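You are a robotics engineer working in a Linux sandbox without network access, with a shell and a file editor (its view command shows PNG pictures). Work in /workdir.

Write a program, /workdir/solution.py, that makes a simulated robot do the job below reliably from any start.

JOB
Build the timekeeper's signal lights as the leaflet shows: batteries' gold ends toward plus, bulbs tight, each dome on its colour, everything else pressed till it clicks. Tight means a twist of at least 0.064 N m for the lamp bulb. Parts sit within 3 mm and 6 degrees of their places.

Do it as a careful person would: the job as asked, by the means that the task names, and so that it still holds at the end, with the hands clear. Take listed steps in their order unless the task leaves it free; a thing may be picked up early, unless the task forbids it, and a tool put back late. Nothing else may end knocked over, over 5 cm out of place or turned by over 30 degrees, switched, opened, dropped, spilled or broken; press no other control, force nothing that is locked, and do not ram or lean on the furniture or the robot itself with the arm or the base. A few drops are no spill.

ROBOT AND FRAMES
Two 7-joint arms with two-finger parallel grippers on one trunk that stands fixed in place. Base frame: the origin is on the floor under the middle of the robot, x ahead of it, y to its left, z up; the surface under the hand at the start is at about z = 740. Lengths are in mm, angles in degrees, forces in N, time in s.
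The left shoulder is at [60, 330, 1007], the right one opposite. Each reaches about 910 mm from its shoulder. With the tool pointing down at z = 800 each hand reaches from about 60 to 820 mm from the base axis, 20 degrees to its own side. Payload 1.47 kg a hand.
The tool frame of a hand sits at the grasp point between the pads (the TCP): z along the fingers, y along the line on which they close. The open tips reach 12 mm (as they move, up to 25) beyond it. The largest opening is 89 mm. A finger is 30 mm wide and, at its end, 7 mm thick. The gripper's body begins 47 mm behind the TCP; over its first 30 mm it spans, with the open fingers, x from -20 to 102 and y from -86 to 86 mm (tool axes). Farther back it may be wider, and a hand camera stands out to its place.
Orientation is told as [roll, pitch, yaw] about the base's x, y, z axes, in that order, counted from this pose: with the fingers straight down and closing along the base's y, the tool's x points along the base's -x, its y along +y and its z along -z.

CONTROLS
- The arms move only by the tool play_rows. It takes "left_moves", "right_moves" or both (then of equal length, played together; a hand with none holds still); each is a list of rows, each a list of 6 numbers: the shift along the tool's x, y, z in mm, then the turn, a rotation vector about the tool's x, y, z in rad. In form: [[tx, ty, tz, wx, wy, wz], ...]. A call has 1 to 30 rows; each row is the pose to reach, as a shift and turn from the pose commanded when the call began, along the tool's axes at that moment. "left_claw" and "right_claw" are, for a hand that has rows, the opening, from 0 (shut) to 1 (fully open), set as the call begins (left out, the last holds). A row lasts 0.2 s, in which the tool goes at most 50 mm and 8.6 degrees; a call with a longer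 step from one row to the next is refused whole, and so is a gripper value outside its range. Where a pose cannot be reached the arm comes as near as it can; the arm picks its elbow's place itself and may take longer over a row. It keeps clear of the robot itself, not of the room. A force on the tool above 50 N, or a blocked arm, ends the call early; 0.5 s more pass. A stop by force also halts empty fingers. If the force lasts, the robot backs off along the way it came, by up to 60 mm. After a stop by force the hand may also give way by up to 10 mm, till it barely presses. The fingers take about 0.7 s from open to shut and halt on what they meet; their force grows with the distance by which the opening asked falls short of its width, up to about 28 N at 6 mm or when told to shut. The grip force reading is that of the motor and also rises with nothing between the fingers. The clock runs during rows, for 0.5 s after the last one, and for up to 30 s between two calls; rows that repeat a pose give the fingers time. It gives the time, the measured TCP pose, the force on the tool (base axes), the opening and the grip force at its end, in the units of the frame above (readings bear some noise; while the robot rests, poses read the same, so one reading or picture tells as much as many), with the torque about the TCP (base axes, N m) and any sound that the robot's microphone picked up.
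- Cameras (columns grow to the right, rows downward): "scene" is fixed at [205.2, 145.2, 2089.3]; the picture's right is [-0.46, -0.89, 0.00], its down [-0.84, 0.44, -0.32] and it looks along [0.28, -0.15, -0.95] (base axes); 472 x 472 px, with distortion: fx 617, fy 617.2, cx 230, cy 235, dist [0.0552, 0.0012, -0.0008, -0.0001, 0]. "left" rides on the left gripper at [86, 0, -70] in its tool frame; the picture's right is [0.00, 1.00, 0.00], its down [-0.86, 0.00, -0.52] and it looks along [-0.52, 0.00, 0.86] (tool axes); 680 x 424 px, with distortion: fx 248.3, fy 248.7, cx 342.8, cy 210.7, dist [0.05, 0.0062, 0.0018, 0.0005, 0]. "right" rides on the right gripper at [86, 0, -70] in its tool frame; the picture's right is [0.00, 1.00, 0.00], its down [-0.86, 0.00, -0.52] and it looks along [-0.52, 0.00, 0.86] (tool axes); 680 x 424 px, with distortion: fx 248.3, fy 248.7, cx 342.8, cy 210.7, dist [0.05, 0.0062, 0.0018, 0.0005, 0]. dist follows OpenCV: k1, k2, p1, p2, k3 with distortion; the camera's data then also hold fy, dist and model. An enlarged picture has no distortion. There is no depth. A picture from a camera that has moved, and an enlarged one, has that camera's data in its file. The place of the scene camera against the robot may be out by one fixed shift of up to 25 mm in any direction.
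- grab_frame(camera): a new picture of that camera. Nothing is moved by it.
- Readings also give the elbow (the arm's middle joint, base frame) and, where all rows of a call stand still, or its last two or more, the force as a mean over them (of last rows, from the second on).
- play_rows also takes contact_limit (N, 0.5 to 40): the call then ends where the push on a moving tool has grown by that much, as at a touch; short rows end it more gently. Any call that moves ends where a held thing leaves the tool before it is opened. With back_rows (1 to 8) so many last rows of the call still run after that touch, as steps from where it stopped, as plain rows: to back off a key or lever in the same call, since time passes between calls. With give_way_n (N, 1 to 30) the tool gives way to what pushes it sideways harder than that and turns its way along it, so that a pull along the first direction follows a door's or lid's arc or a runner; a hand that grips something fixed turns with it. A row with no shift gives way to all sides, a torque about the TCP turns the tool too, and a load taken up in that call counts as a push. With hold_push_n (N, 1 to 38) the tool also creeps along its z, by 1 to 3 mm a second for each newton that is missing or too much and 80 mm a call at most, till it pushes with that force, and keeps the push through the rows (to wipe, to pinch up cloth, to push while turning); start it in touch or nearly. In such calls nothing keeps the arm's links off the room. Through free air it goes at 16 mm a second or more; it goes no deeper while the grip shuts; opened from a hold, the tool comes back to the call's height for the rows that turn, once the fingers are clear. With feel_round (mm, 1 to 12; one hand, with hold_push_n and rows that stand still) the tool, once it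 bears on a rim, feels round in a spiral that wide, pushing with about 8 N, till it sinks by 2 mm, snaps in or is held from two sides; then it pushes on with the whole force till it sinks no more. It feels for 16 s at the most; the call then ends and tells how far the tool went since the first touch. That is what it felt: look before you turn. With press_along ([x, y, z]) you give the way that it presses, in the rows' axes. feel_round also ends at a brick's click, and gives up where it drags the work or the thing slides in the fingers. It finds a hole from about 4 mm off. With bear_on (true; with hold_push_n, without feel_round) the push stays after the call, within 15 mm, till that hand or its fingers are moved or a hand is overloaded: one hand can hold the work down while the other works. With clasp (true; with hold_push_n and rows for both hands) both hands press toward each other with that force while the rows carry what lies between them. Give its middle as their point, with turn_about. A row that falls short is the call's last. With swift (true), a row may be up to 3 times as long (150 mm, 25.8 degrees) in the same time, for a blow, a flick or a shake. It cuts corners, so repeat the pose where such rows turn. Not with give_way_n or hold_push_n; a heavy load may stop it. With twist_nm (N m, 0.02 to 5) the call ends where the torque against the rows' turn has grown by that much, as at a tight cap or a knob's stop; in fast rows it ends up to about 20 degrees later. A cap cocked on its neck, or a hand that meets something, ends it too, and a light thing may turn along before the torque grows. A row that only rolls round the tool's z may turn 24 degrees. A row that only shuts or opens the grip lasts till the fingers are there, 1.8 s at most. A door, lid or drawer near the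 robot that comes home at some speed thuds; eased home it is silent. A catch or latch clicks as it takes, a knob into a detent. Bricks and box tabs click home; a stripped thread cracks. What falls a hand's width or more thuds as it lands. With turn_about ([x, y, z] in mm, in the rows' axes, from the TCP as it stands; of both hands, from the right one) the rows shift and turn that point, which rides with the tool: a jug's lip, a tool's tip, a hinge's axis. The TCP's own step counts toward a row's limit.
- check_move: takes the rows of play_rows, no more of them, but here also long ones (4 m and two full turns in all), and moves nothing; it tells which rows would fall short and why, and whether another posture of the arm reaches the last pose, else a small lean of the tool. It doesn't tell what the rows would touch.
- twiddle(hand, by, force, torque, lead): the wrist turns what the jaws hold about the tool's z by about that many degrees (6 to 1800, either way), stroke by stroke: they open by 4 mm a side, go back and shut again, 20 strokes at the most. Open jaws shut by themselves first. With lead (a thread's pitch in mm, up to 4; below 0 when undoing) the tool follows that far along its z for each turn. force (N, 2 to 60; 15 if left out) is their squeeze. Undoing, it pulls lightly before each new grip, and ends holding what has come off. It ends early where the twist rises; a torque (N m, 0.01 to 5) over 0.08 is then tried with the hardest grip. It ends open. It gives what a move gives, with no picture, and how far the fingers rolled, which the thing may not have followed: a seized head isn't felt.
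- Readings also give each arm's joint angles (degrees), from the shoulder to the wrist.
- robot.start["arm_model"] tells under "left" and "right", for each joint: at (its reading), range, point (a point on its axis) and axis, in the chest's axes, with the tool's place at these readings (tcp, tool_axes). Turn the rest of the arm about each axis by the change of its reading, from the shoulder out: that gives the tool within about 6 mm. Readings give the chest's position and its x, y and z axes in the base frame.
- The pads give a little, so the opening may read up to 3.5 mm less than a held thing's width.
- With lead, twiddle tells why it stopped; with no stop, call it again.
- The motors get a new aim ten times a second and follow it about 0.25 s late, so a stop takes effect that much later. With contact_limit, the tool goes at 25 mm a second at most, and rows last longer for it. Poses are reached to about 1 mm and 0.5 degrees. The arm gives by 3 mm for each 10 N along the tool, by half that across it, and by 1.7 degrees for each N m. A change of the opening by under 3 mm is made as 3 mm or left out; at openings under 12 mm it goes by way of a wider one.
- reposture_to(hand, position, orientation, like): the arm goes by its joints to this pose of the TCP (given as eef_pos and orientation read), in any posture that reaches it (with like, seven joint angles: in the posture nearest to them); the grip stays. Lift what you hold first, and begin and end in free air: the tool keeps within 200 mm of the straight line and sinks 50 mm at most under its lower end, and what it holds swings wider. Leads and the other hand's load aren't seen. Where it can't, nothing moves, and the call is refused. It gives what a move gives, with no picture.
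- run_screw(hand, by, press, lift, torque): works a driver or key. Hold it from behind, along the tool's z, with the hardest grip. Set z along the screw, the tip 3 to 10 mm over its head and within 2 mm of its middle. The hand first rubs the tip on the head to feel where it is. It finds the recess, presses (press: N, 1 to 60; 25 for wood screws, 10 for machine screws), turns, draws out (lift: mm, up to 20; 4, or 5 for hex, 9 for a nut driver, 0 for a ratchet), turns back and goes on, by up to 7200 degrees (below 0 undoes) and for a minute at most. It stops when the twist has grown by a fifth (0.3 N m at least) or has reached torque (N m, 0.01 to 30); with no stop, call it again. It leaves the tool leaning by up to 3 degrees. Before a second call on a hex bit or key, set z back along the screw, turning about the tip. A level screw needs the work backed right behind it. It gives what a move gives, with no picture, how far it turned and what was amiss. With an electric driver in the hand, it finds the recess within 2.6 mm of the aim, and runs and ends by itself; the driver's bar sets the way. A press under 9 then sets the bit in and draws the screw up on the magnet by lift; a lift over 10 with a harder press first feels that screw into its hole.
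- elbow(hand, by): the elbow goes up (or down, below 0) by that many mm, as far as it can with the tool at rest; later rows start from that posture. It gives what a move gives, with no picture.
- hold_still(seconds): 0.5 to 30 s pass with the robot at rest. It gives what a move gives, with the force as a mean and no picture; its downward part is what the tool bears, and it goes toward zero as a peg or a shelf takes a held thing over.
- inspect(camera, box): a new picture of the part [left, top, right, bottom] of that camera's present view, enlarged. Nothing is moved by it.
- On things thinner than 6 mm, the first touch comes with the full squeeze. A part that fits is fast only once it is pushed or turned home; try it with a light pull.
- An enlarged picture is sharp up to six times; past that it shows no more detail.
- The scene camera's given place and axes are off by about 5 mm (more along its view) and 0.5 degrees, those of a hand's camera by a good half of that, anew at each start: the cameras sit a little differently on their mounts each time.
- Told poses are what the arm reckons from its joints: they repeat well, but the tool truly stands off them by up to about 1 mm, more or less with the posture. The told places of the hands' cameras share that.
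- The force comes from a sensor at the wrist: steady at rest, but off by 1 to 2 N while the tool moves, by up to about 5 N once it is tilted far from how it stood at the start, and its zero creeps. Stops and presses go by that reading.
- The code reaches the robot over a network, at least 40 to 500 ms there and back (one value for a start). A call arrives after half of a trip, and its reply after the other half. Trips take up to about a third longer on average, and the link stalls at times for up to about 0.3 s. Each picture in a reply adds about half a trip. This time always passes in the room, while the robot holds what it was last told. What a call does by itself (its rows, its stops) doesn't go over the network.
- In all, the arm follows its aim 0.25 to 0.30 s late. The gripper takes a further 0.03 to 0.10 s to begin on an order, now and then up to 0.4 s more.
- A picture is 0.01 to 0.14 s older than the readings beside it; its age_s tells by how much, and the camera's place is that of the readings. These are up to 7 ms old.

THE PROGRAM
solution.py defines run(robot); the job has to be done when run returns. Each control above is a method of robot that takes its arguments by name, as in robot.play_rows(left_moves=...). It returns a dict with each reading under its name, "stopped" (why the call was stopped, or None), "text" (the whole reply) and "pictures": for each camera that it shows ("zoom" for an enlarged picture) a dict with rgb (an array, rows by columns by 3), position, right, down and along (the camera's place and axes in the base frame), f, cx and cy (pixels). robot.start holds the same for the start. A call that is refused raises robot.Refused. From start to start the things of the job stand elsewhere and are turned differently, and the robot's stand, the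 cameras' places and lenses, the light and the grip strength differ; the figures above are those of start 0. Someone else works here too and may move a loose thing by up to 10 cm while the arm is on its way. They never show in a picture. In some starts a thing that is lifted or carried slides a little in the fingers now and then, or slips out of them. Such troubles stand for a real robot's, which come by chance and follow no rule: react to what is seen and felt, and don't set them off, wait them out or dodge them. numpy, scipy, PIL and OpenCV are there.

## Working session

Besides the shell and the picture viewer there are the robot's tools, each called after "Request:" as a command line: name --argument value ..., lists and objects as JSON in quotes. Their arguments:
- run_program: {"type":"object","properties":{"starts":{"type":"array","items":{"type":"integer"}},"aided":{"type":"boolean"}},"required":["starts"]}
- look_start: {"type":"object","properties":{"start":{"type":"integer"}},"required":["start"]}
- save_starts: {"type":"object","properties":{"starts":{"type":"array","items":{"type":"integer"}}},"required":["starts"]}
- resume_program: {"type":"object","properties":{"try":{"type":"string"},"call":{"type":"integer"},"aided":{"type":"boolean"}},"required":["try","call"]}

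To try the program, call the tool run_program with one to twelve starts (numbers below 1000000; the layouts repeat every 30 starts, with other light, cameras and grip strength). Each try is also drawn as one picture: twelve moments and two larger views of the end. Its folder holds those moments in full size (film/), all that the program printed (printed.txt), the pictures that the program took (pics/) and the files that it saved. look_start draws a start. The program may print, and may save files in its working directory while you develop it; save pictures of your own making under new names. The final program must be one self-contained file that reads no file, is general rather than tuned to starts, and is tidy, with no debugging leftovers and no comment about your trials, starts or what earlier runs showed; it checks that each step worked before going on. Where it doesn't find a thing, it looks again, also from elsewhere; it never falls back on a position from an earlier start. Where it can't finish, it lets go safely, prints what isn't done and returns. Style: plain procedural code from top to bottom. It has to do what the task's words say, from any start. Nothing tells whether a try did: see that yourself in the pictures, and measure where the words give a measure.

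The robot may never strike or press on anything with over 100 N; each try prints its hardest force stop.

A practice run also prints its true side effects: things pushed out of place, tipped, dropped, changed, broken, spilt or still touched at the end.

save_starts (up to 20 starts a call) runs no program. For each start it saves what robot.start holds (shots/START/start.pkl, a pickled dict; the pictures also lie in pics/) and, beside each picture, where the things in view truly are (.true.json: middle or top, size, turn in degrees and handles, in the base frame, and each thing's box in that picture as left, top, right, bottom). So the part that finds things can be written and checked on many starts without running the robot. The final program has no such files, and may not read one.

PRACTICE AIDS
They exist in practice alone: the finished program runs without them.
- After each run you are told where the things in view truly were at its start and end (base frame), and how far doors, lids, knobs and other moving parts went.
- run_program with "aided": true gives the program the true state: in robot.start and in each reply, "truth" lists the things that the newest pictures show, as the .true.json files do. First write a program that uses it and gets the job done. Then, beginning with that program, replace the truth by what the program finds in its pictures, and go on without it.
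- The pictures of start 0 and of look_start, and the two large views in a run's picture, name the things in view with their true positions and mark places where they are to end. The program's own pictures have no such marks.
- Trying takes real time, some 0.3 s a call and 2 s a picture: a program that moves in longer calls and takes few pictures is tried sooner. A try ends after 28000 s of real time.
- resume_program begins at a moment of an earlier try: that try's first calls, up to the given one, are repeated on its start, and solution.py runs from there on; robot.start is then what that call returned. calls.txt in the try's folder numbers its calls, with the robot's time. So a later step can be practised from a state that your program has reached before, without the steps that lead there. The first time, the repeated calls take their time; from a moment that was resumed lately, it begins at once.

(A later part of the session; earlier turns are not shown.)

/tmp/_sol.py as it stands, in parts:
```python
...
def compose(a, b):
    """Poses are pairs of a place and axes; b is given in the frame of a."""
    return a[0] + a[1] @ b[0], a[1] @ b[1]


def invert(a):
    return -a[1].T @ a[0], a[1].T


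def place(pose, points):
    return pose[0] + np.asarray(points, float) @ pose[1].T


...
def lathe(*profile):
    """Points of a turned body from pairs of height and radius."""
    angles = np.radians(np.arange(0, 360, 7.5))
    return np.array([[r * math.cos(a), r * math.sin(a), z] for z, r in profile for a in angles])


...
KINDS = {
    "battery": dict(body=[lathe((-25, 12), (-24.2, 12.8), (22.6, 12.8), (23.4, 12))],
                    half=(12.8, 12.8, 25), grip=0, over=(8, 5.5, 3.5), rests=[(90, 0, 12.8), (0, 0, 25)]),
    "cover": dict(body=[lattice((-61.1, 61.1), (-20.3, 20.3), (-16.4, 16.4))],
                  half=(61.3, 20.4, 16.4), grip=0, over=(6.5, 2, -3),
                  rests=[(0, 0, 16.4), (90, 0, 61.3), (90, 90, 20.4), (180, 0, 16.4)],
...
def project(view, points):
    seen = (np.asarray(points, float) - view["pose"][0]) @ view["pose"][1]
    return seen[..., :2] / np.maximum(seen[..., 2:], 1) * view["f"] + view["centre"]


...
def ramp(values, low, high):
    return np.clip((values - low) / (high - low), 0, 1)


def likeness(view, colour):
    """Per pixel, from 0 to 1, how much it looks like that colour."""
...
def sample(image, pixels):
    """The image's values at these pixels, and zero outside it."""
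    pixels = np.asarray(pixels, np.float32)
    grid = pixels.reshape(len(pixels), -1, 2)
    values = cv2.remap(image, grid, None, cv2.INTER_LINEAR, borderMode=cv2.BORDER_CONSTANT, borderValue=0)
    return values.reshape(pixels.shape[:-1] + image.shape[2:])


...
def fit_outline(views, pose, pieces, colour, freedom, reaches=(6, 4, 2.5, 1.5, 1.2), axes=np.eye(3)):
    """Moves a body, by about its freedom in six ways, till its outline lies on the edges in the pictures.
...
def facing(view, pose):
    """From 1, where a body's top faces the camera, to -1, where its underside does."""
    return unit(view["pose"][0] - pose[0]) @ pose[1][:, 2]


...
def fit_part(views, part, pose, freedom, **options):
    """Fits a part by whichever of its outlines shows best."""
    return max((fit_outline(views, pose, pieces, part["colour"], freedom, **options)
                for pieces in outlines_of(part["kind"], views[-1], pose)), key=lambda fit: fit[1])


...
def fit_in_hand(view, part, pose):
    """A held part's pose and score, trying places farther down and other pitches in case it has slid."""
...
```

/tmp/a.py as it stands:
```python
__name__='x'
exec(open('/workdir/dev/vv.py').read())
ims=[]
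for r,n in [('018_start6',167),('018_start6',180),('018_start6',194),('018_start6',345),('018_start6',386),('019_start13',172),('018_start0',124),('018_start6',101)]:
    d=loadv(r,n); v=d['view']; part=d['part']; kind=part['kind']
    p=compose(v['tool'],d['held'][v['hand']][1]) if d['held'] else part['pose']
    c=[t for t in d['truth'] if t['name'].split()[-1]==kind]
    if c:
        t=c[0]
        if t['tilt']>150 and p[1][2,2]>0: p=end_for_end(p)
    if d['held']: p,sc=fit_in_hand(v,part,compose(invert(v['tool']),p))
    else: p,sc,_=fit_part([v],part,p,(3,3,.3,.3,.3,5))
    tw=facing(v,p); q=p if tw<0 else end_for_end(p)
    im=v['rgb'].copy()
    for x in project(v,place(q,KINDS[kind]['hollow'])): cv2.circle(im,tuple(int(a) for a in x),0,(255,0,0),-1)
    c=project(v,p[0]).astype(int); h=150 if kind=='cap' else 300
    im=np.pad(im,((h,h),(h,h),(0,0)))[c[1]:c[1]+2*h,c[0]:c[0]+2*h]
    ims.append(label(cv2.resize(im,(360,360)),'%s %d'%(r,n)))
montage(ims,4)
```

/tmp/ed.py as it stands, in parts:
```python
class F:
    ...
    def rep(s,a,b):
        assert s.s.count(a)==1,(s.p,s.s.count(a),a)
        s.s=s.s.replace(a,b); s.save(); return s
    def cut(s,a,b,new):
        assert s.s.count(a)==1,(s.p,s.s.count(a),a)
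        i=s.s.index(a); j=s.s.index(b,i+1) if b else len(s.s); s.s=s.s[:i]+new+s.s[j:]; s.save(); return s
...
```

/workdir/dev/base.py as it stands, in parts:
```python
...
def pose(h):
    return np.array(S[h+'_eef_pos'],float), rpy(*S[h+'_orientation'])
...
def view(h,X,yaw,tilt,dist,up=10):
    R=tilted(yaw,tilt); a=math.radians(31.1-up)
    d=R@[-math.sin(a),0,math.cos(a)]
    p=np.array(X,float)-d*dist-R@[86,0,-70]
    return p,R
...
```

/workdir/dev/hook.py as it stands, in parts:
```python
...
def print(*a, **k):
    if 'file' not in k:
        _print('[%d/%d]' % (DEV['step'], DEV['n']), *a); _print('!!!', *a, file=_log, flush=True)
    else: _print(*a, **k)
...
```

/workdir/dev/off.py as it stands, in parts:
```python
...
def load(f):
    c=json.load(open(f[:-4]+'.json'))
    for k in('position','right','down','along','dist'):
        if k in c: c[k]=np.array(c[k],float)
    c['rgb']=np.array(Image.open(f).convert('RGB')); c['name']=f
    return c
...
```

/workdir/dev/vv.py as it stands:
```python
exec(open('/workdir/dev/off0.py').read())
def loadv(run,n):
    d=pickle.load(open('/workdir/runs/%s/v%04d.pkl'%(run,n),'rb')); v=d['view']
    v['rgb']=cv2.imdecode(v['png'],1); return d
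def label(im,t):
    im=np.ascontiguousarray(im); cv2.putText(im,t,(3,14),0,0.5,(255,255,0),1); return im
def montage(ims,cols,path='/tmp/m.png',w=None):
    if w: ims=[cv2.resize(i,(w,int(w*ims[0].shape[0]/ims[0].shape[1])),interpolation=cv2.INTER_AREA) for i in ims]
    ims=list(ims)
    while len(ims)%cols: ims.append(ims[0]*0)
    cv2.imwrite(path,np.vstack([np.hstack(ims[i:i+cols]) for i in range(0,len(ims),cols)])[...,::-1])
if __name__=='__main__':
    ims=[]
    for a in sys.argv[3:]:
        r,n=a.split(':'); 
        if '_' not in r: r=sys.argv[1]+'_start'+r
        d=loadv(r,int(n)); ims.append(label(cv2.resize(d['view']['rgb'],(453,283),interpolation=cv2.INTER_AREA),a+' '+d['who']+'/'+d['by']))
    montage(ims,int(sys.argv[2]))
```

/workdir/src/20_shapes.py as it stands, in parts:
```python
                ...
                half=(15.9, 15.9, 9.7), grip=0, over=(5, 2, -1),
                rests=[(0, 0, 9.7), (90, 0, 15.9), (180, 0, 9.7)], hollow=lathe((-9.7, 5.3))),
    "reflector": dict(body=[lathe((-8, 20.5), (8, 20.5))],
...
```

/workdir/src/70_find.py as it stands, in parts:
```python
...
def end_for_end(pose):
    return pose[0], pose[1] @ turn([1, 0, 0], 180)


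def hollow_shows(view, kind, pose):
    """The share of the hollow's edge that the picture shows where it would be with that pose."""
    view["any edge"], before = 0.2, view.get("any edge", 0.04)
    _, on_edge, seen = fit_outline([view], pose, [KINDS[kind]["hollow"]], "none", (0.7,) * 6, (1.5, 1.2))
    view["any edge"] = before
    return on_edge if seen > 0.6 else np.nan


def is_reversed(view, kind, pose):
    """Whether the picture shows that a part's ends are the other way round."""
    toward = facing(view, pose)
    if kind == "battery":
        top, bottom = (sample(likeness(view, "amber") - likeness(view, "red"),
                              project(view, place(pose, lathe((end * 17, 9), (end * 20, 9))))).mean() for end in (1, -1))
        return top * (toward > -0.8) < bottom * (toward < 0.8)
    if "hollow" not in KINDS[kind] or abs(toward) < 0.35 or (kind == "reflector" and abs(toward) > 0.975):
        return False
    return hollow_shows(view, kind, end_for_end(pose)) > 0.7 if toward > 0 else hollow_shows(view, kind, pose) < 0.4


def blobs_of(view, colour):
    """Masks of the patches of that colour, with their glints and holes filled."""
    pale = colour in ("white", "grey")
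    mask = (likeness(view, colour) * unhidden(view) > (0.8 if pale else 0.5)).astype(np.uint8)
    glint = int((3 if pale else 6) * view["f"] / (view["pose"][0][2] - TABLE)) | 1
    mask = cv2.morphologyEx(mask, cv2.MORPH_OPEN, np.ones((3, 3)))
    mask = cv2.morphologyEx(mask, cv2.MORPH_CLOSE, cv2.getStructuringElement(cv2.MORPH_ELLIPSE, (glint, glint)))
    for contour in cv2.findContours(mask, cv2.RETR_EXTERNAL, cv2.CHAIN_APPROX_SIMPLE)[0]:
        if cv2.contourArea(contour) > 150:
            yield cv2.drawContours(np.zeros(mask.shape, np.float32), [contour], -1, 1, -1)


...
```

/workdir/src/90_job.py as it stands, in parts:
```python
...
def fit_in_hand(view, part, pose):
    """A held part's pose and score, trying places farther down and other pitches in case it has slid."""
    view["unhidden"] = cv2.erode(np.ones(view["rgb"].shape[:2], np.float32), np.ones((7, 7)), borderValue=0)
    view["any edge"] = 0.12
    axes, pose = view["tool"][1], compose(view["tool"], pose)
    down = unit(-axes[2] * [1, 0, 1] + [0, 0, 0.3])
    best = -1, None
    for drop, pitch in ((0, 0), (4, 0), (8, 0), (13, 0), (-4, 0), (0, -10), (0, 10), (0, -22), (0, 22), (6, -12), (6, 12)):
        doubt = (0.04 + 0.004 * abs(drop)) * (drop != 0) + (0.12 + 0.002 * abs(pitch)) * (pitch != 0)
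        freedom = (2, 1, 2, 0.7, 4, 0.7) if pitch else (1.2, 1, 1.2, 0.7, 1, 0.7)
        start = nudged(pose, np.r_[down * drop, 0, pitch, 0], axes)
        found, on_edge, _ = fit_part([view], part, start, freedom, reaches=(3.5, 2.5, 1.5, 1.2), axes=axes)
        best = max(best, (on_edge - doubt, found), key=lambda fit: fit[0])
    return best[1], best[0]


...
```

View /tmp/m.png

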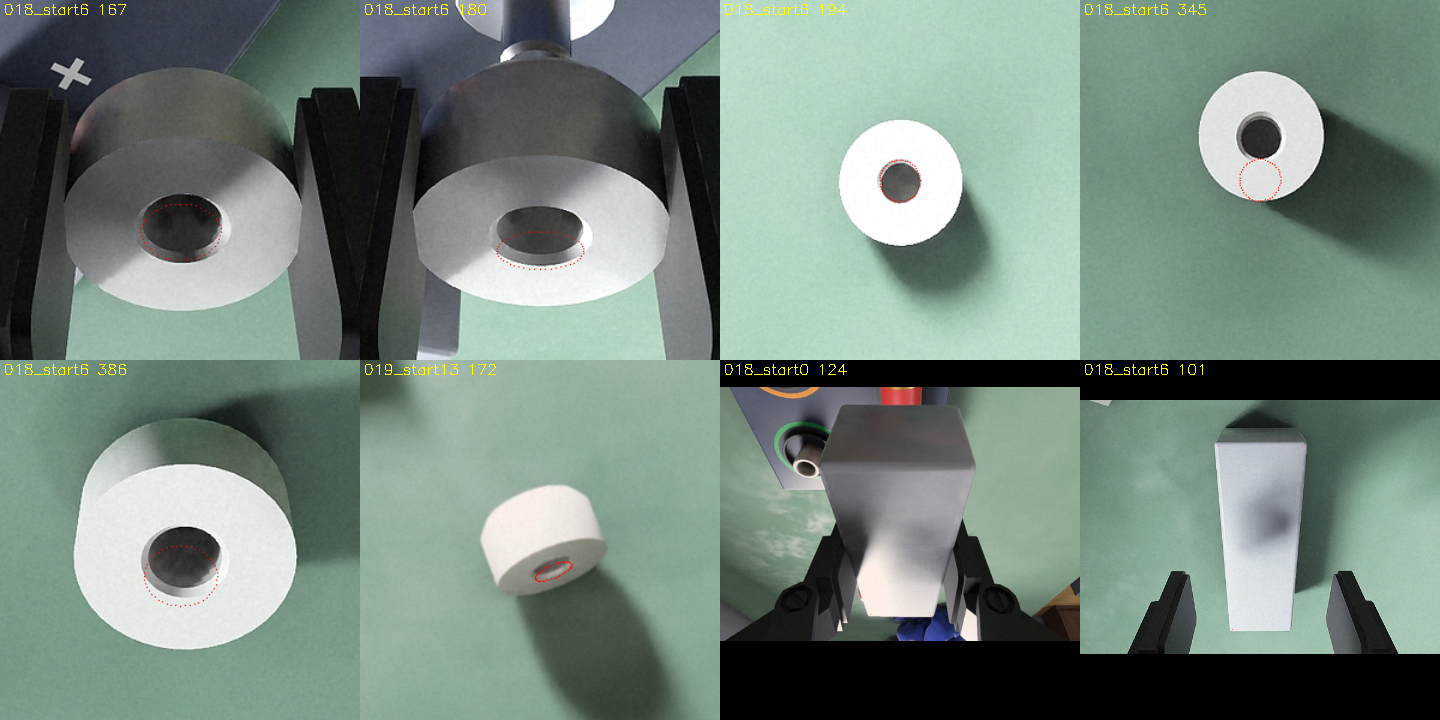

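```bash
cd /workdir; cat dev/ds.py dev/t_plan.py dev/ed.py; ls shots | head -40; ls shots/4 shots/4/pics; cat runs/019_start0/printed.txt | head -30
```

```text
import pickle,glob,re,numpy as np,cv2
def load(s):
    f=sorted(glob.glob(f'/workdir/runs/*_start{s}/data.pkl'))[-1]
    return pickle.load(open(f,'rb'))
def starts(): return sorted({int(re.search(r'start(\d+)',f).group(1)) for f in glob.glob('/workdir/runs/*/data.pkl')})
def sheet(ims,cols,scale=1,out='/tmp/m.png',labels=None):
    h=max(i.shape[0] for i in ims); w=max(i.shape[1] for i in ims)
    W=np.zeros((h*((len(ims)+cols-1)//cols),w*cols,3),np.uint8)
    for k,i in enumerate(ims):
        if i.ndim==2: i=np.dstack([i]*3)
        i=np.ascontiguousarray(i).copy()
        if labels: cv2.putText(i,str(labels[k]),(3,int(14/min(scale,1))),0,0.45/min(scale,1),(255,255,0),max(1,int(1/scale)))
        W[k//cols*h:k//cols*h+i.shape[0],k%cols*w:k%cols*w+i.shape[1]]=i
    cv2.imwrite(out,cv2.resize(W[...,::-1],None,fx=scale,fy=scale,interpolation=cv2.INTER_AREA))
exec(open('/workdir/dev/off0.py').read())
from lay import layout
COLK={'thick battery':'red and gold','battery cover':'white','button cap':'white','lamp reflector':'metal','lamp bulb':'grey','green dome':'green','amber dome':'amber','red dome':'red'}
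def setup(s):
    st=pickle.load(open(f'/workdir/shots/{s}/start.pkl','rb')); reading.update(st); link['working']=None
    for h in HANDS: read_arm(h,st); aim[h]=tool_pose(h)
    T=layout(s); world['case']=true_case(T); world['parts']=[]; world['blocks']=[]
    for t in T:
        if t['name'] in NAMES:
            k=NAMES[t['name']]; p=true_pose(t)
            if k!='battery' or t['tilt']==0:
                rest=[r for r in KINDS[k]['rests'] if (r[0]>0)==(t['tilt']>0 or k=='battery')][0]; p[0][2]=TABLE+rest[2]
            world['parts'].append(dict(kind=k,colour=COLK[t['name']],pose=p,seat=None))
        if t['name']=='leaflet':
            ax=turn(UP,t['yaw']+90)@turn([0,1,0],35); foot=np.r_[t['centre'][:2],TABLE]-turn(UP,t['yaw']+90)[:,0]*96
            world['blocks'].append(block((foot+ax@[90,0,162],ax),(94,222,166)))
        if t['name'] in('bulb holder','battery rest'): world['blocks'].append(block((np.array(t['centre'],float),turn(UP,t['yaw'])),np.array(t['size'])/2+[2,2,0]))
    world['bare']=(CHART[...,0]>250)&(CHART[...,0]<950)&(np.abs(CHART[...,1])<520)
    return T
def desc(pl):
    if not np.isfinite(pl['cost']): return 'NONE'
    return '%s%d(%d/%d)'%(pl['hand'][0],pl['cost'],angle_between(pl['take'][1][:,2],-UP),angle_between(pl['give'][1][:,2],-UP))
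if __name__=='__main__':
  for s in [int(a) for a in sys.argv[1:]]:
    setup(s); t0=time.time(); o=[]
    for kind,colour,spot in STEPS:
        seat=seat_pose(kind,spot); C=[p for p in world['parts'] if (p['kind'],p['colour'])==(kind,colour) and not p['seat']]
        if not C: o.append('?'); continue
        part=min(C,key=lambda p:plan_transfer(p,seat)['cost']) if len(C)>1 else C[0]
        txt=kind[:3]+':'
        for k in range(3):
            pl=plan_transfer(part,seat,k); txt+=desc(pl)
            if not np.isfinite(pl['cost']): txt+=str(part['pose'][0][:2].round())+'ax%d'%heading_of(part['pose'][1][:,2 if kind!='cover' else 0]); break
            if pl['to_seat']: break
            part['pose']=pl['goal']; txt+='>'
        part['pose']=seat; part['seat']=spot
        if kind=='bulb':
            try: h,p=plan_from_above(seat[0]+[0,0,26],0,(28,42),part,4); l=angle_between(p[1][:,2],-UP); txt+='T%d'%l if l>.1 else ''
            except Setback: txt+='NOTWIST'
        o.append(txt)
    print(s,'t%d'%(time.time()-t0),' '.join(o),flush=True)
class F:
    def __init__(s,p): s.p='/workdir/'+p; s.s=open(s.p).read()
    def rep(s,a,b):
        assert s.s.count(a)==1,(s.p,s.s.count(a),a)
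        s.s=s.s.replace(a,b); s.save(); return s
    def cut(s,a,b,new):
        assert s.s.count(a)==1,(s.p,s.s.count(a),a)
        i=s.s.index(a); j=s.s.index(b,i+1) if b else len(s.s); s.s=s.s[:i]+new+s.s[j:]; s.save(); return s
    def save(s): open(s.p,'w').write(s.s)
0
1
10
11
12
13
14
15
16
17
18
19
2
20
21
22
23
24
25
26
27
28
29
3
4
5
6
7
8
9
shots/4:
pics
start.pkl

shots/4/pics:
000_left.json
000_left.png
000_left.true.json
000_right.json
000_right.png
000_right.true.json
000_scene.json
000_scene.png
000_scene.true.json
[0/34] reflector (90, 20.5) cost 54.65866085578695 30.00057146653099 59.99999999999999
[0/63] reflector believed [310.  -30.  760.5] tilt 90 true [303.0, -37.0, 761.0] 90 44.0 h 135
[0/63] reflector (180, 8) cost 62.90408472945556 29.999999999999993 60.00000000000001
[0/79] SETBACK the arm fell short on its way
Traceback (most recent call last):
  File "solution.py", line 1633, in run
    lay_down(best['hand'], best['goal'], best['give'][1])
    ~~~~~~~~^^^^^^^^^^^^^^^^^^^^^^^^^^^^^^^^^^^^^^^^^^^^^
  File "solution.py", line 1265, in lay_down
    travel(hand, raised(tool_for(hand, goal, axes), 40))
    ~~~~~~^^^^^^^^^^^^^^^^^^^^^^^^^^^^^^^^^^^^^^^^^^^^^^
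  File "solution.py", line 420, in travel
    glide(hand, leg, goal if leg is legs[-1] else None)
    ~~~~~^^^^^^^^^^^^^^^^^^^^^^^^^^^^^^^^^^^^^^^^^^^^^^
  File "solution.py", line 405, in glide
    glide(hand, leg[len(leg) // 2:], end)
    ~~~~~^^^^^^^^^^^^^^^^^^^^^^^^^^^^^^^^
  File "solution.py", line 405, in glide
    glide(hand, leg[len(leg) // 2:], end)
    ~~~~~^^^^^^^^^^^^^^^^^^^^^^^^^^^^^^^^
  File "solution.py", line 405, in glide
    glide(hand, leg[len(leg) // 2:], end)
    ~~~~~^^^^^^^^^^^^^^^^^^^^^^^^^^^^^^^^
  File "solution.py", line 402, in glide
    follow(hand, poses)
    ~~~~~~^^^^^^^^^^^^^
  File "solution.py", line 391, in follow
    raise Setback("the arm fell short on its way")
<run_path>.Setback: the arm fell short on its way
```

```bash
cd /workdir; grep -n "!!!" runs/01[5-8]_*/log.txt | cut -c1-150 | grep -v "end clock" | head -60; grep -n -i "left the\|slip" runs/01[5-8]_*/log.txt | cut -c1-330 | head -20
```

```text
runs/016_start0/log.txt:288:!!! Setback: the arm fell short on its way
runs/016_start0/log.txt:293:!!!   [232] follow ['stops so far: 1, the hardest at 156 N', 'stopped in row 6 (left hand): the force on the tool passed i
runs/016_start0/log.txt:294:!!! Setback: the arm stopped on its way: stopped in row 6 (left hand): the force on the tool passed its limit at 156 N (th
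runs/016_start0/log.txt:298:!!!   [235] follow ['stops so far: 2, the hardest at 156 N', 'stopped in row 3 (left hand): the force on the tool passed i
runs/016_start0/log.txt:299:!!! Setback: the arm stopped on its way: stopped in row 3 (left hand): the force on the tool passed its limit at 79 N (the
runs/016_start0/log.txt:304:!!!   [239] travel ['stops so far: 3, the hardest at 209 N', 'stopped in row 2 (left hand): the force on the tool passed i
runs/016_start0/log.txt:506:!!! Setback: the dome is not in its seat
runs/016_start3/log.txt:446:!!! Setback: the dome is not in its seat
runs/017_start3/log.txt:23:!!! a pose is out of reach
runs/017_start3/log.txt:106:!!! j7 103.3
runs/017_start3/log.txt:115:!!! zero [-0.06, 0.0, -0.01] [1.7, 0.6, 0.7] 28.1
runs/017_start3/log.txt:146:!!! [(3, 0.12), (6, 0.1), (9, 0.11), (12, 0.54), (15, 0.51), (18, 0.47), (21, 0.43), (24, 0.38), (27, 0.3), (30, 0.35), (3
runs/018_start0/log.txt:114:!!! Setback: the cover is not between the fingers
runs/018_start1/log.txt:324:!!! Setback: the case's rings are not where they were
runs/018_start1/log.txt:372:!!! Setback: the case's rings are not where they were
runs/018_start1/log.txt:415:!!! Setback: the case's rings are not where they were
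runs/018_start1/log.txt:551:!!! Setback: the bulb is not between the fingers
runs/018_start1/log.txt:631:!!! Setback: the case's rings are not where they were
runs/018_start4/log.txt:317:!!! Setback: the case's rings are not where they were
runs/018_start4/log.txt:447:!!! Setback: no grip takes the bulb to its seat
runs/018_start4/log.txt:452:!!! Setback: no grip takes the bulb to its seat
runs/018_start4/log.txt:457:!!! Setback: no grip takes the bulb to its seat
runs/018_start4/log.txt:462:!!! Setback: no grip takes the bulb to its seat
runs/018_start4/log.txt:467:!!! Setback: no grip takes the bulb to its seat
runs/018_start4/log.txt:472:!!! Setback: no grip takes the bulb to its seat
runs/018_start4/log.txt:477:!!! Setback: no grip takes the bulb to its seat
runs/018_start4/log.txt:482:!!! Setback: no grip takes the bulb to its seat
runs/018_start4/log.txt:487:!!! Setback: no grip takes the bulb to its seat
runs/018_start4/log.txt:493:!!! Setback: no grip takes the bulb to its seat
runs/018_start4/log.txt:494:!!! Stopped: the bulb could not be fitted
runs/018_start4/log.txt:495:!!! Not done: bulb, dome, dome, dome
runs/018_start5/log.txt:34:!!! Setback: the battery is not between the fingers
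runs/018_start5/log.txt:77:!!! Setback: the battery is not where it was
runs/018_start5/log.txt:147:!!! Setback: the cover has slipped out
runs/018_start5/log.txt:367:!!! Setback: the case's rings are not where they were
runs/018_start5/log.txt:435:!!! Setback: the bulb did not show in its seat
runs/018_start5/log.txt:449:!!! Setback: the bulb is not where it was
runs/018_start5/log.txt:606:!!! Setback: no loose bulb is to be seen
runs/018_start5/log.txt:622:!!! Setback: no loose bulb is to be seen
runs/018_start5/log.txt:636:!!! Setback: the bulb is not where it was
runs/018_start5/log.txt:651:!!! Setback: the bulb is not where it was
runs/018_start5/log.txt:665:!!! Setback: no loose bulb is to be seen
runs/018_start5/log.txt:679:!!! Setback: no loose bulb is to be seen
runs/018_start5/log.txt:691:!!! Setback: no loose bulb is to be seen
runs/018_start5/log.txt:704:!!! Setback: no loose bulb is to be seen
runs/018_start5/log.txt:719:!!! Setback: the bulb is not where it was
runs/018_start5/log.txt:734:!!! Setback: the bulb is not where it was
runs/018_start5/log.txt:735:!!! Stopped: the bulb could not be fitted
runs/018_start5/log.txt:736:!!! Not done: bulb, dome, dome, dome
runs/018_start6/log.txt:156:!!!   [137] travel ['heard: thud', 'stopped (left hand): the held thing left the tool; the commanded pose is now the measu
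runs/018_start6/log.txt:157:!!! Setback: the arm stopped on its way: stopped (left hand): the held thing left the tool; the commanded pose is now the 
runs/018_start6/log.txt:222:!!! Setback: the cap does not go into its seat
runs/018_start6/log.txt:281:!!! Setback: the cap does not go into its seat
runs/018_start6/log.txt:337:!!! Setback: the cap does not go into its seat
runs/018_start6/log.txt:396:!!! Setback: the cap does not go into its seat
runs/018_start6/log.txt:442:!!! Setback: the cap does not go into its seat
runs/018_start6/log.txt:500:!!! Setback: the cap does not go into its seat
runs/018_start6/log.txt:558:!!! Setback: the cap does not go into its seat
runs/018_start6/log.txt:618:!!! Setback: the cap does not go into its seat
runs/018_start6/log.txt:637:!!! Setback: the cap is not between the fingers
runs/018_start5/log.txt:144:  #129 227s bring/take play l [686.2 381.3 823.9] F[-0.2 -0.4 -0.6] op 23.5  ['stopped in row 6 (left hand): the held thing left the tool; the commanded pose is now the measured one'] J-4,39,0,85,0,55,76
runs/018_start5/log.txt:147:!!! Setback: the cover has slipped out
runs/018_start6/log.txt:155:  #137 233s set_in_seat/travel repo l [502.6 375.3 867.2] F[-0.2 -3.6  0.1] op 0.0  ['heard: thud', 'stopped (left hand): the held thing left the tool; the commanded pose is now the measured one'] J-2,3,-2,130,0,46,38
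runs/018_start6/log.txt:156:!!!   [137] travel ['heard: thud', 'stopped (left hand): the held thing left the tool; the commanded pose is now the measured one']
runs/018_start6/log.txt:157:!!! Setback: the arm stopped on its way: stopped (left hand): the held thing left the tool; the commanded pose is now the measured one
runs/018_start8/log.txt:737:  #593 1127s bring/take play l [785.6 366.7 820.7] F[-0.6  1.1  0.7] op 0.0  ['stopped in row 6 (left hand): the held thing left the tool; the commanded pose is now the measured one'] J-12,50,6,103,-15,-33,2
runs/018_start8/log.txt:742:!!! Setback: the dome has slipped out
```

```bash
cd /workdir; cat > /tmp/e.py <<'E'
exec(open('/workdir/dev/ed.py').read())
F('src/70_find.py').cut('def hollow_shows(', 'def blobs_of(', '''def hollow_shows(view, kind, pose):
    """From 0 to 1, how clearly the picture shows the hollow where it would be with that pose."""
    if kind == "cap":
        hole, face = (sample(view["tones"]["light"], project(view, place(pose, lathe(*rings))))
                      for rings in (((-9.7, 1), (-9.7, 3)), ((-9.7, 9), (-9.7, 11))))
        return ramp(np.percentile(face, 20) - np.median(hole), 0, 0.3)
    view["any edge"], before = 0.2, view.get("any edge", 0.04)
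    _, on_edge, seen = fit_outline([view], pose, [KINDS[kind]["hollow"]], "none", (0.7,) * 6, (1.5, 1.2))
    view["any edge"] = before
    return on_edge if seen > 0.6 else np.nan


def is_reversed(view, kind, pose):
    """Whether the picture shows that a part's ends are the other way round."""
    toward = facing(view, pose)
    if kind == "battery":
        top, bottom = (sample(likeness(view, "amber") - likeness(view, "red"),
                              project(view, place(pose, lathe((end * 17, 9), (end * 20, 9))))).mean() for end in (1, -1))
        return top * (toward > -0.8) < bottom * (toward < 0.8)
    if "hollow" not in KINDS[kind] or abs(toward) < 0.35 or (kind == "reflector" and abs(toward) > 0.975):
        return False
    return hollow_shows(view, kind, end_for_end(pose)) > 0.65 if toward > 0 else hollow_shows(view, kind, pose) < 0.45


''')
E
python3 /tmp/e.py; python3 dev/b_rev.py '018_*' '019_*' 2>&1 | grep -v " cover tw"| head -60
```

```text
battery 65 false alarms 0 caught 65
cap 92 false alarms 21 caught 68
   facing 1 39 [0.  0.  0.  0.8 1. ]
   facing -1 51 [0. 0. 1. 1. 1.]
reflector 125 false alarms 0 caught 79
   facing 1 72 [0.09 0.12 0.21 0.32 0.51]
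   facing -1 11 [0.55 0.66 0.82 0.93 0.93]
cover 35 false alarms 0 caught 19
   facing 1 35 [0.17 0.23 0.44 0.56 0.6 ]
8/5:278 look_i reflector tw 0.74 fit 0.70 hollow 0.46 False False
8/6:194 locate cap tw 1.00 fit 0.58 hollow 1.00 True False
8/6:198 take cap tw 0.84 fit 0.70 hollow 0.76 True False
8/6:232 locate cap tw 1.00 fit 0.59 hollow 1.00 True False
8/6:236 take cap tw 0.84 fit 0.69 hollow 0.60 False False
8/6:319 look_i cap tw -0.71 fit 0.89 hollow 0.38 True False
8/6:322 look_i cap tw -0.71 fit 0.92 hollow 0.14 True False
8/6:328 look_i cap tw -0.71 fit 0.92 hollow 0.17 True False
8/6:331 look_i cap tw -0.71 fit 0.92 hollow 0.08 True False
8/6:345 locate cap tw -1.00 fit 0.12 hollow 0.00 True False
8/6:356 look_i cap tw -0.72 fit 0.85 hollow 0.36 True False
8/6:359 look_i cap tw -0.71 fit 0.89 hollow 0.06 True False
8/6:365 look_i cap tw -0.71 fit 0.89 hollow 0.15 True False
8/6:368 look_i cap tw -0.71 fit 0.90 hollow 0.03 True False
8/6:382 locate cap tw 1.00 fit 0.61 hollow 1.00 True False
8/6:386 take cap tw 0.84 fit 0.68 hollow 1.00 True False
8/6:405 look_i cap tw -0.48 fit 0.73 hollow 0.20 True False
8/6:432 look_i cap tw -0.74 fit 0.89 hollow 0.00 True False
8/6:435 look_i cap tw -0.73 fit 0.87 hollow 0.00 True False
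8/6:441 look_i cap tw -0.73 fit 0.86 hollow 0.00 True False
8/6:444 look_i cap tw -0.73 fit 0.86 hollow 0.00 True False
9/0:56 shoot reflector tw -0.41 fit 0.40 hollow 0.55 False False
9/0:61 shoot reflector tw 0.40 fit 0.45 hollow 0.50 False False
9/0:70 take reflector tw -0.82 fit 0.57 hollow 0.93 False True
9/13:55 shoot reflector tw 0.40 fit 0.48 hollow 0.44 False True
9/13:64 take reflector tw -0.83 fit 0.55 hollow 0.82 False True
9/13:86 shoot reflector tw -1.00 fit 0.53 hollow 0.73 False False
9/13:93 take reflector tw -0.57 fit 0.50 hollow 0.90 False True
9/13:109 shoot reflector tw -0.20 fit 0.52 hollow 0.83 False False
9/13:111 shoot reflector tw -0.40 fit 0.44 hollow 0.89 False True
9/13:120 take reflector tw 0.83 fit 0.51 hollow 0.14 False True
9/13:172 shoot cap tw -0.38 fit 0.67 hollow 0.00 True False
9/13:192 look_i cap tw -1.00 fit 0.72 hollow 0.00 True False
9/7:57 shoot reflector tw 0.36 fit 0.55 hollow 0.51 False False
9/7:63 take reflector tw -0.84 fit 0.51 hollow 0.66 False True
9/7:82 shoot reflector tw -0.92 fit 0.55 hollow 0.76 False True
9/7:90 shoot reflector tw -1.00 fit 0.45 hollow 0.55 False False
```

```bash
cd /workdir; sed -i "s/for r,n in \[.*\]:/for r,n in [('018_start6',319),('018_start6',322),('018_start6',356),('018_start6',405),('018_start6',432),('018_start6',444),('019_start13',192),('018_start6',236)]:/" /tmp/a.py; python3 /tmp/a.py
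```

```text
(no output)
```

View /tmp/m.png

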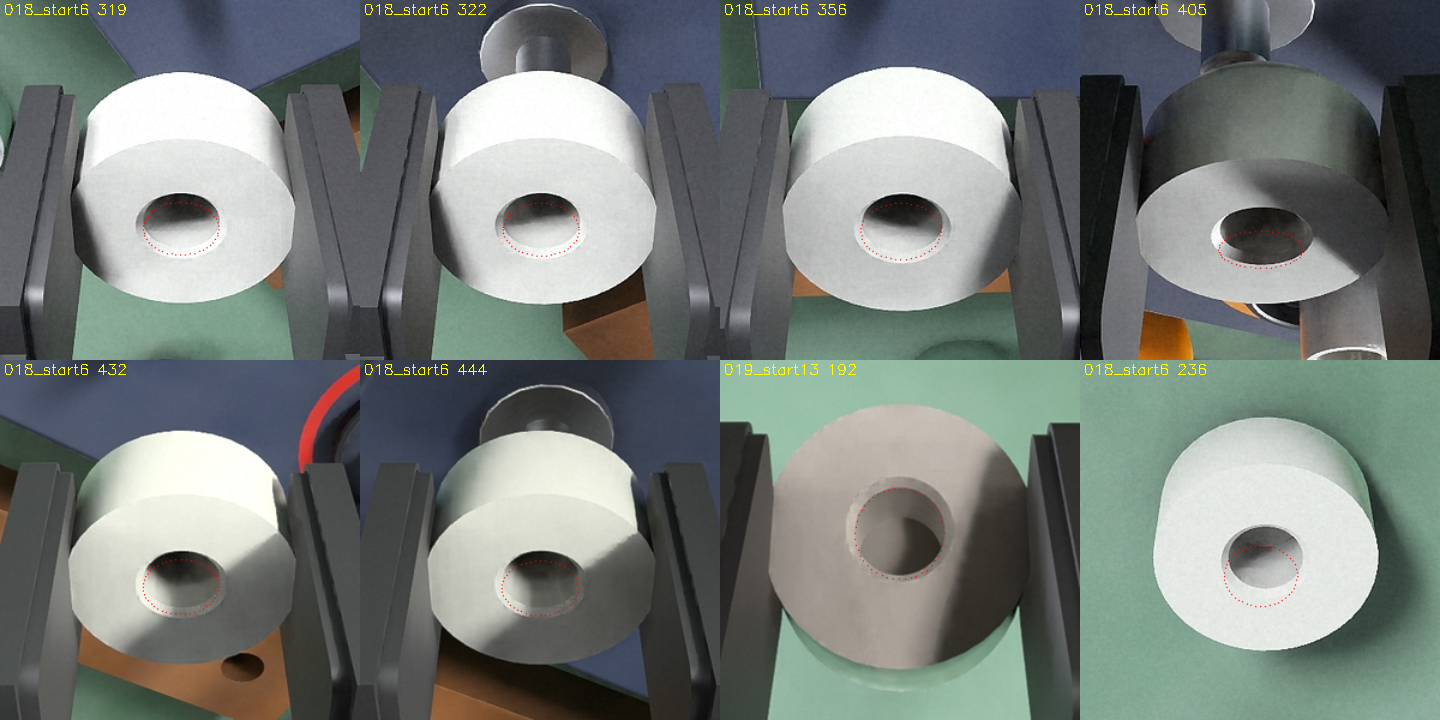

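```bash
cd /workdir; cat > /tmp/b.py <<'E'
__name__='x'
exec(open('/workdir/dev/vv.py').read())
import os
if not os.path.exists('/tmp/caps.pkl'):
  rows=[]
  for f in sorted(glob.glob('/workdir/runs/01[5689]*/v*.pkl')):
    d=pickle.load(open(f,'rb')); r=f.split('/')[-2]
    if not d.get('part') or d['who'] not in('take','look_in_hand','shoot','locate') or d['part']['kind'] !='cap': continue
    v=loadv(r,d['n'])['view']; part=d['part']; kind=part['kind']
    p=compose(v['tool'],d['held'][v['hand']][1]) if d['held'] else part['pose']
    c=[t for t in d['truth'] if t['name'].split()[-1]==kind]
    if c:
        t=c[0]
        if np.linalg.norm(p[0]-t['centre'])>15: continue
        if t['tilt']>150 and p[1][2,2]>0: p=end_for_end(p)
        if d['who']=='shoot': p=(np.array(t['centre'],float),p[1])
    elif r=='018_start6' and d['n']>140 and p[1][2,2]>0: p=end_for_end(p)
    if d['held']: p,sc=fit_in_hand(v,part,compose(invert(v['tool']),p))
    else: p,sc,_=fit_part([v],part,p,(3,3,.3,.3,.3,5))
    if sc>.5 and abs(facing(v,p))>.35: rows.append((r,d['n'],p,bool(d['held'])))
  pickle.dump(rows,open('/tmp/caps.pkl','wb'))
rows=pickle.load(open('/tmp/caps.pkl','rb'))
V=[]
for r,n,p,h in rows:
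    v=loadv(r,n)['view']
    if h: v["unhidden"]=np.ones(v['rgb'].shape[:2],np.float32)
    V.append(v)
for prof in ((-9.7,5.3),(-9.7,6.2),(-8.8,5.2),(-9.3,5.7)):
  for ae in (.2,.35,.5):
    for fr,re in ((.7,(1.5,1.2)),(1.5,(2.5,1.5,1.2))):
      o={1:[],-1:[]}
      for (r,n,p,h),v in zip(rows,V):
        tw=facing(v,p); q=p if tw<0 else end_for_end(p); v['any edge']=ae
        o[1 if tw>0 else -1].append(fit_outline([v],q,[lathe(prof)],'none',(fr,)*3+(.7,)*3,re)[1])
      print(prof,ae,fr,len(o[1]),np.percentile(o[1],[50,90,100]),len(o[-1]),np.percentile(o[-1],[0,10,50]))
E
python3 /tmp/b.py
```

```text
(-9.7, 5.3) 0.2 0.7 41 [0.04 0.25 0.35] 56 [0.5  0.53 0.57]
(-9.7, 5.3) 0.2 1.5 41 [0.04 0.29 0.48] 56 [0.52 0.53 0.59]
(-9.7, 5.3) 0.35 0.7 41 [0.16 0.45 0.57] 56 [0.54 0.57 0.66]
(-9.7, 5.3) 0.35 1.5 41 [0.17 0.54 0.63] 56 [0.53 0.57 0.65]
(-9.7, 5.3) 0.5 0.7 41 [0.29 0.58 0.67] 56 [0.54 0.6  0.71]
(-9.7, 5.3) 0.5 1.5 41 [0.3  0.68 0.74] 56 [0.53 0.6  0.69]
(-9.7, 6.2) 0.2 0.7 41 [0.04 0.27 0.46] 56 [0.2  0.41 0.67]
(-9.7, 6.2) 0.2 1.5 41 [0.09 0.31 0.49] 56 [0.36 0.44 0.67]
(-9.7, 6.2) 0.35 0.7 41 [0.16 0.49 0.63] 56 [0.2  0.41 0.72]
(-9.7, 6.2) 0.35 1.5 41 [0.23 0.54 0.65] 56 [0.37 0.44 0.69]
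(-9.7, 6.2) 0.5 0.7 41 [0.29 0.61 0.73] 56 [0.2  0.4  0.75]
(-9.7, 6.2) 0.5 1.5 41 [0.34 0.66 0.76] 56 [0.38 0.46 0.71]
(-8.8, 5.2) 0.2 0.7 41 [0.03 0.27 0.4 ] 56 [0.43 0.55 0.93]
(-8.8, 5.2) 0.2 1.5 41 [0.03 0.29 0.49] 56 [0.54 0.55 0.95]
(-8.8, 5.2) 0.35 0.7 41 [0.13 0.5  0.59] 56 [0.44 0.6  0.96]
(-8.8, 5.2) 0.35 1.5 41 [0.16 0.56 0.68] 56 [0.59 0.61 0.97]
(-8.8, 5.2) 0.5 0.7 41 [0.25 0.64 0.7 ] 56 [0.44 0.66 0.96]
(-8.8, 5.2) 0.5 1.5 41 [0.29 0.69 0.79] 56 [0.64 0.67 0.98]
(-9.3, 5.7) 0.2 0.7 41 [0.04 0.27 0.42] 56 [0.47 0.54 0.59]
(-9.3, 5.7) 0.2 1.5 41 [0.04 0.31 0.48] 56 [0.52 0.55 0.63]
(-9.3, 5.7) 0.35 0.7 41 [0.16 0.52 0.59] 56 [0.47 0.54 0.64]
(-9.3, 5.7) 0.35 1.5 41 [0.18 0.56 0.66] 56 [0.53 0.57 0.67]
(-9.3, 5.7) 0.5 0.7 41 [0.29 0.64 0.68] 56 [0.47 0.54 0.65]
(-9.3, 5.7) 0.5 1.5 41 [0.29 0.7  0.75] 56 [0.53 0.58 0.71]
```

```bash
cd /workdir; sed -i 's/for prof in (.*):/for prof in ((-8.8,5.2),(-8.6,5.1),(-8.4,5.1)):/; s/for ae in (.*):/for ae in (.07,.1,.14):/' /tmp/b.py; python3 /tmp/b.py
```

```text
(-8.8, 5.2) 0.07 0.7 41 [0.   0.03 0.05] 56 [0.31 0.48 0.76]
(-8.8, 5.2) 0.07 1.5 41 [0.   0.04 0.09] 56 [0.43 0.48 0.8 ]
(-8.8, 5.2) 0.1 0.7 41 [0.   0.07 0.11] 56 [0.4  0.51 0.86]
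(-8.8, 5.2) 0.1 1.5 41 [0.   0.1  0.17] 56 [0.46 0.51 0.86]
(-8.8, 5.2) 0.14 0.7 41 [0.01 0.15 0.22] 56 [0.43 0.52 0.89]
(-8.8, 5.2) 0.14 1.5 41 [0.01 0.18 0.3 ] 56 [0.49 0.53 0.91]
(-8.6, 5.1) 0.07 0.7 41 [0.   0.03 0.05] 56 [0.42 0.48 0.72]
(-8.6, 5.1) 0.07 1.5 41 [0.   0.04 0.09] 56 [0.43 0.48 0.73]
(-8.6, 5.1) 0.1 0.7 41 [0.   0.08 0.11] 56 [0.44 0.5  0.78]
(-8.6, 5.1) 0.1 1.5 41 [0.   0.1  0.17] 56 [0.45 0.5  0.77]
(-8.6, 5.1) 0.14 0.7 41 [0.01 0.15 0.23] 56 [0.47 0.52 0.81]
(-8.6, 5.1) 0.14 1.5 41 [0.01 0.17 0.29] 56 [0.48 0.53 0.83]
(-8.4, 5.1) 0.07 0.7 41 [0.   0.03 0.05] 56 [0.42 0.47 0.72]
(-8.4, 5.1) 0.07 1.5 41 [0.   0.04 0.09] 56 [0.44 0.48 0.73]
(-8.4, 5.1) 0.1 0.7 41 [0.   0.08 0.13] 56 [0.22 0.5  0.78]
(-8.4, 5.1) 0.1 1.5 41 [0.   0.09 0.17] 56 [0.45 0.5  0.76]
(-8.4, 5.1) 0.14 0.7 41 [0.01 0.15 0.24] 56 [0.47 0.52 0.82]
(-8.4, 5.1) 0.14 1.5 41 [0.01 0.17 0.29] 56 [0.49 0.52 0.83]
```

```bash
cd /workdir; cat > /tmp/e.py <<'E'
exec(open('/workdir/dev/ed.py').read())
F('src/70_find.py').cut('def hollow_shows(', 'def is_reversed(', '''def hollow_shows(view, kind, pose):
    """The share of the hollow's edge that the picture shows where it would be with that pose."""
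    _, on_edge, seen = fit_outline([dict(view, any_edge=0.09)], pose, [KINDS[kind]["hollow"]], "none",
                                   (1, 1, 1, 0.7, 0.7, 0.7), (1.8, 1.2))
    return on_edge if seen > 0.6 else np.nan


''')
F('src/50_outline.py').rep('view.get("any edge", 0.04)','view.get("any_edge", 0.04)')
F('src/90_job.py').rep('view["any edge"] = 0.12','view["any_edge"] = 0.12')
F('src/20_shapes.py').rep('hollow=lathe((-9.7, 5.3))','hollow=lathe((-8.7, 5.15))')
E
python3 /tmp/e.py; python3 dev/b_rev.py '018_*' '019_*' 2>&1 | grep -v " c[a-z]* tw"| head -60
```

```text
battery 65 false alarms 0 caught 65
cap 92 false alarms 5 caught 68
   facing 1 39 [0.  0.  0.  0.3 1. ]
   facing -1 51 [0.23 0.49 0.73 1.   1.  ]
reflector 125 false alarms 1 caught 82
   facing 1 72 [0.01 0.02 0.09 0.19 0.32]
   facing -1 11 [0.33 0.71 0.78 0.87 0.91]
cover 35 false alarms 0 caught 22
   facing 1 35 [0.13 0.33 0.44 0.49 0.51]
9/0:56 shoot reflector tw -0.41 fit 0.40 hollow 0.33 True False
9/0:61 shoot reflector tw 0.40 fit 0.45 hollow 0.32 False True
9/0:70 take reflector tw -0.82 fit 0.57 hollow 0.78 False True
9/13:55 shoot reflector tw 0.40 fit 0.48 hollow 0.23 False True
9/13:64 take reflector tw -0.83 fit 0.55 hollow 0.73 False True
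9/13:86 shoot reflector tw -1.00 fit 0.53 hollow 0.73 False False
9/13:93 take reflector tw -0.57 fit 0.50 hollow 0.82 False True
9/13:109 shoot reflector tw -0.20 fit 0.52 hollow 0.73 False False
9/13:111 shoot reflector tw -0.40 fit 0.44 hollow 0.75 False True
9/13:120 take reflector tw 0.83 fit 0.51 hollow 0.04 False True
9/7:57 shoot reflector tw 0.36 fit 0.55 hollow 0.31 False True
9/7:63 take reflector tw -0.84 fit 0.51 hollow 0.71 False True
9/7:82 shoot reflector tw -0.92 fit 0.55 hollow 0.78 False True
9/7:90 shoot reflector tw -1.00 fit 0.45 hollow 0.53 False False
```

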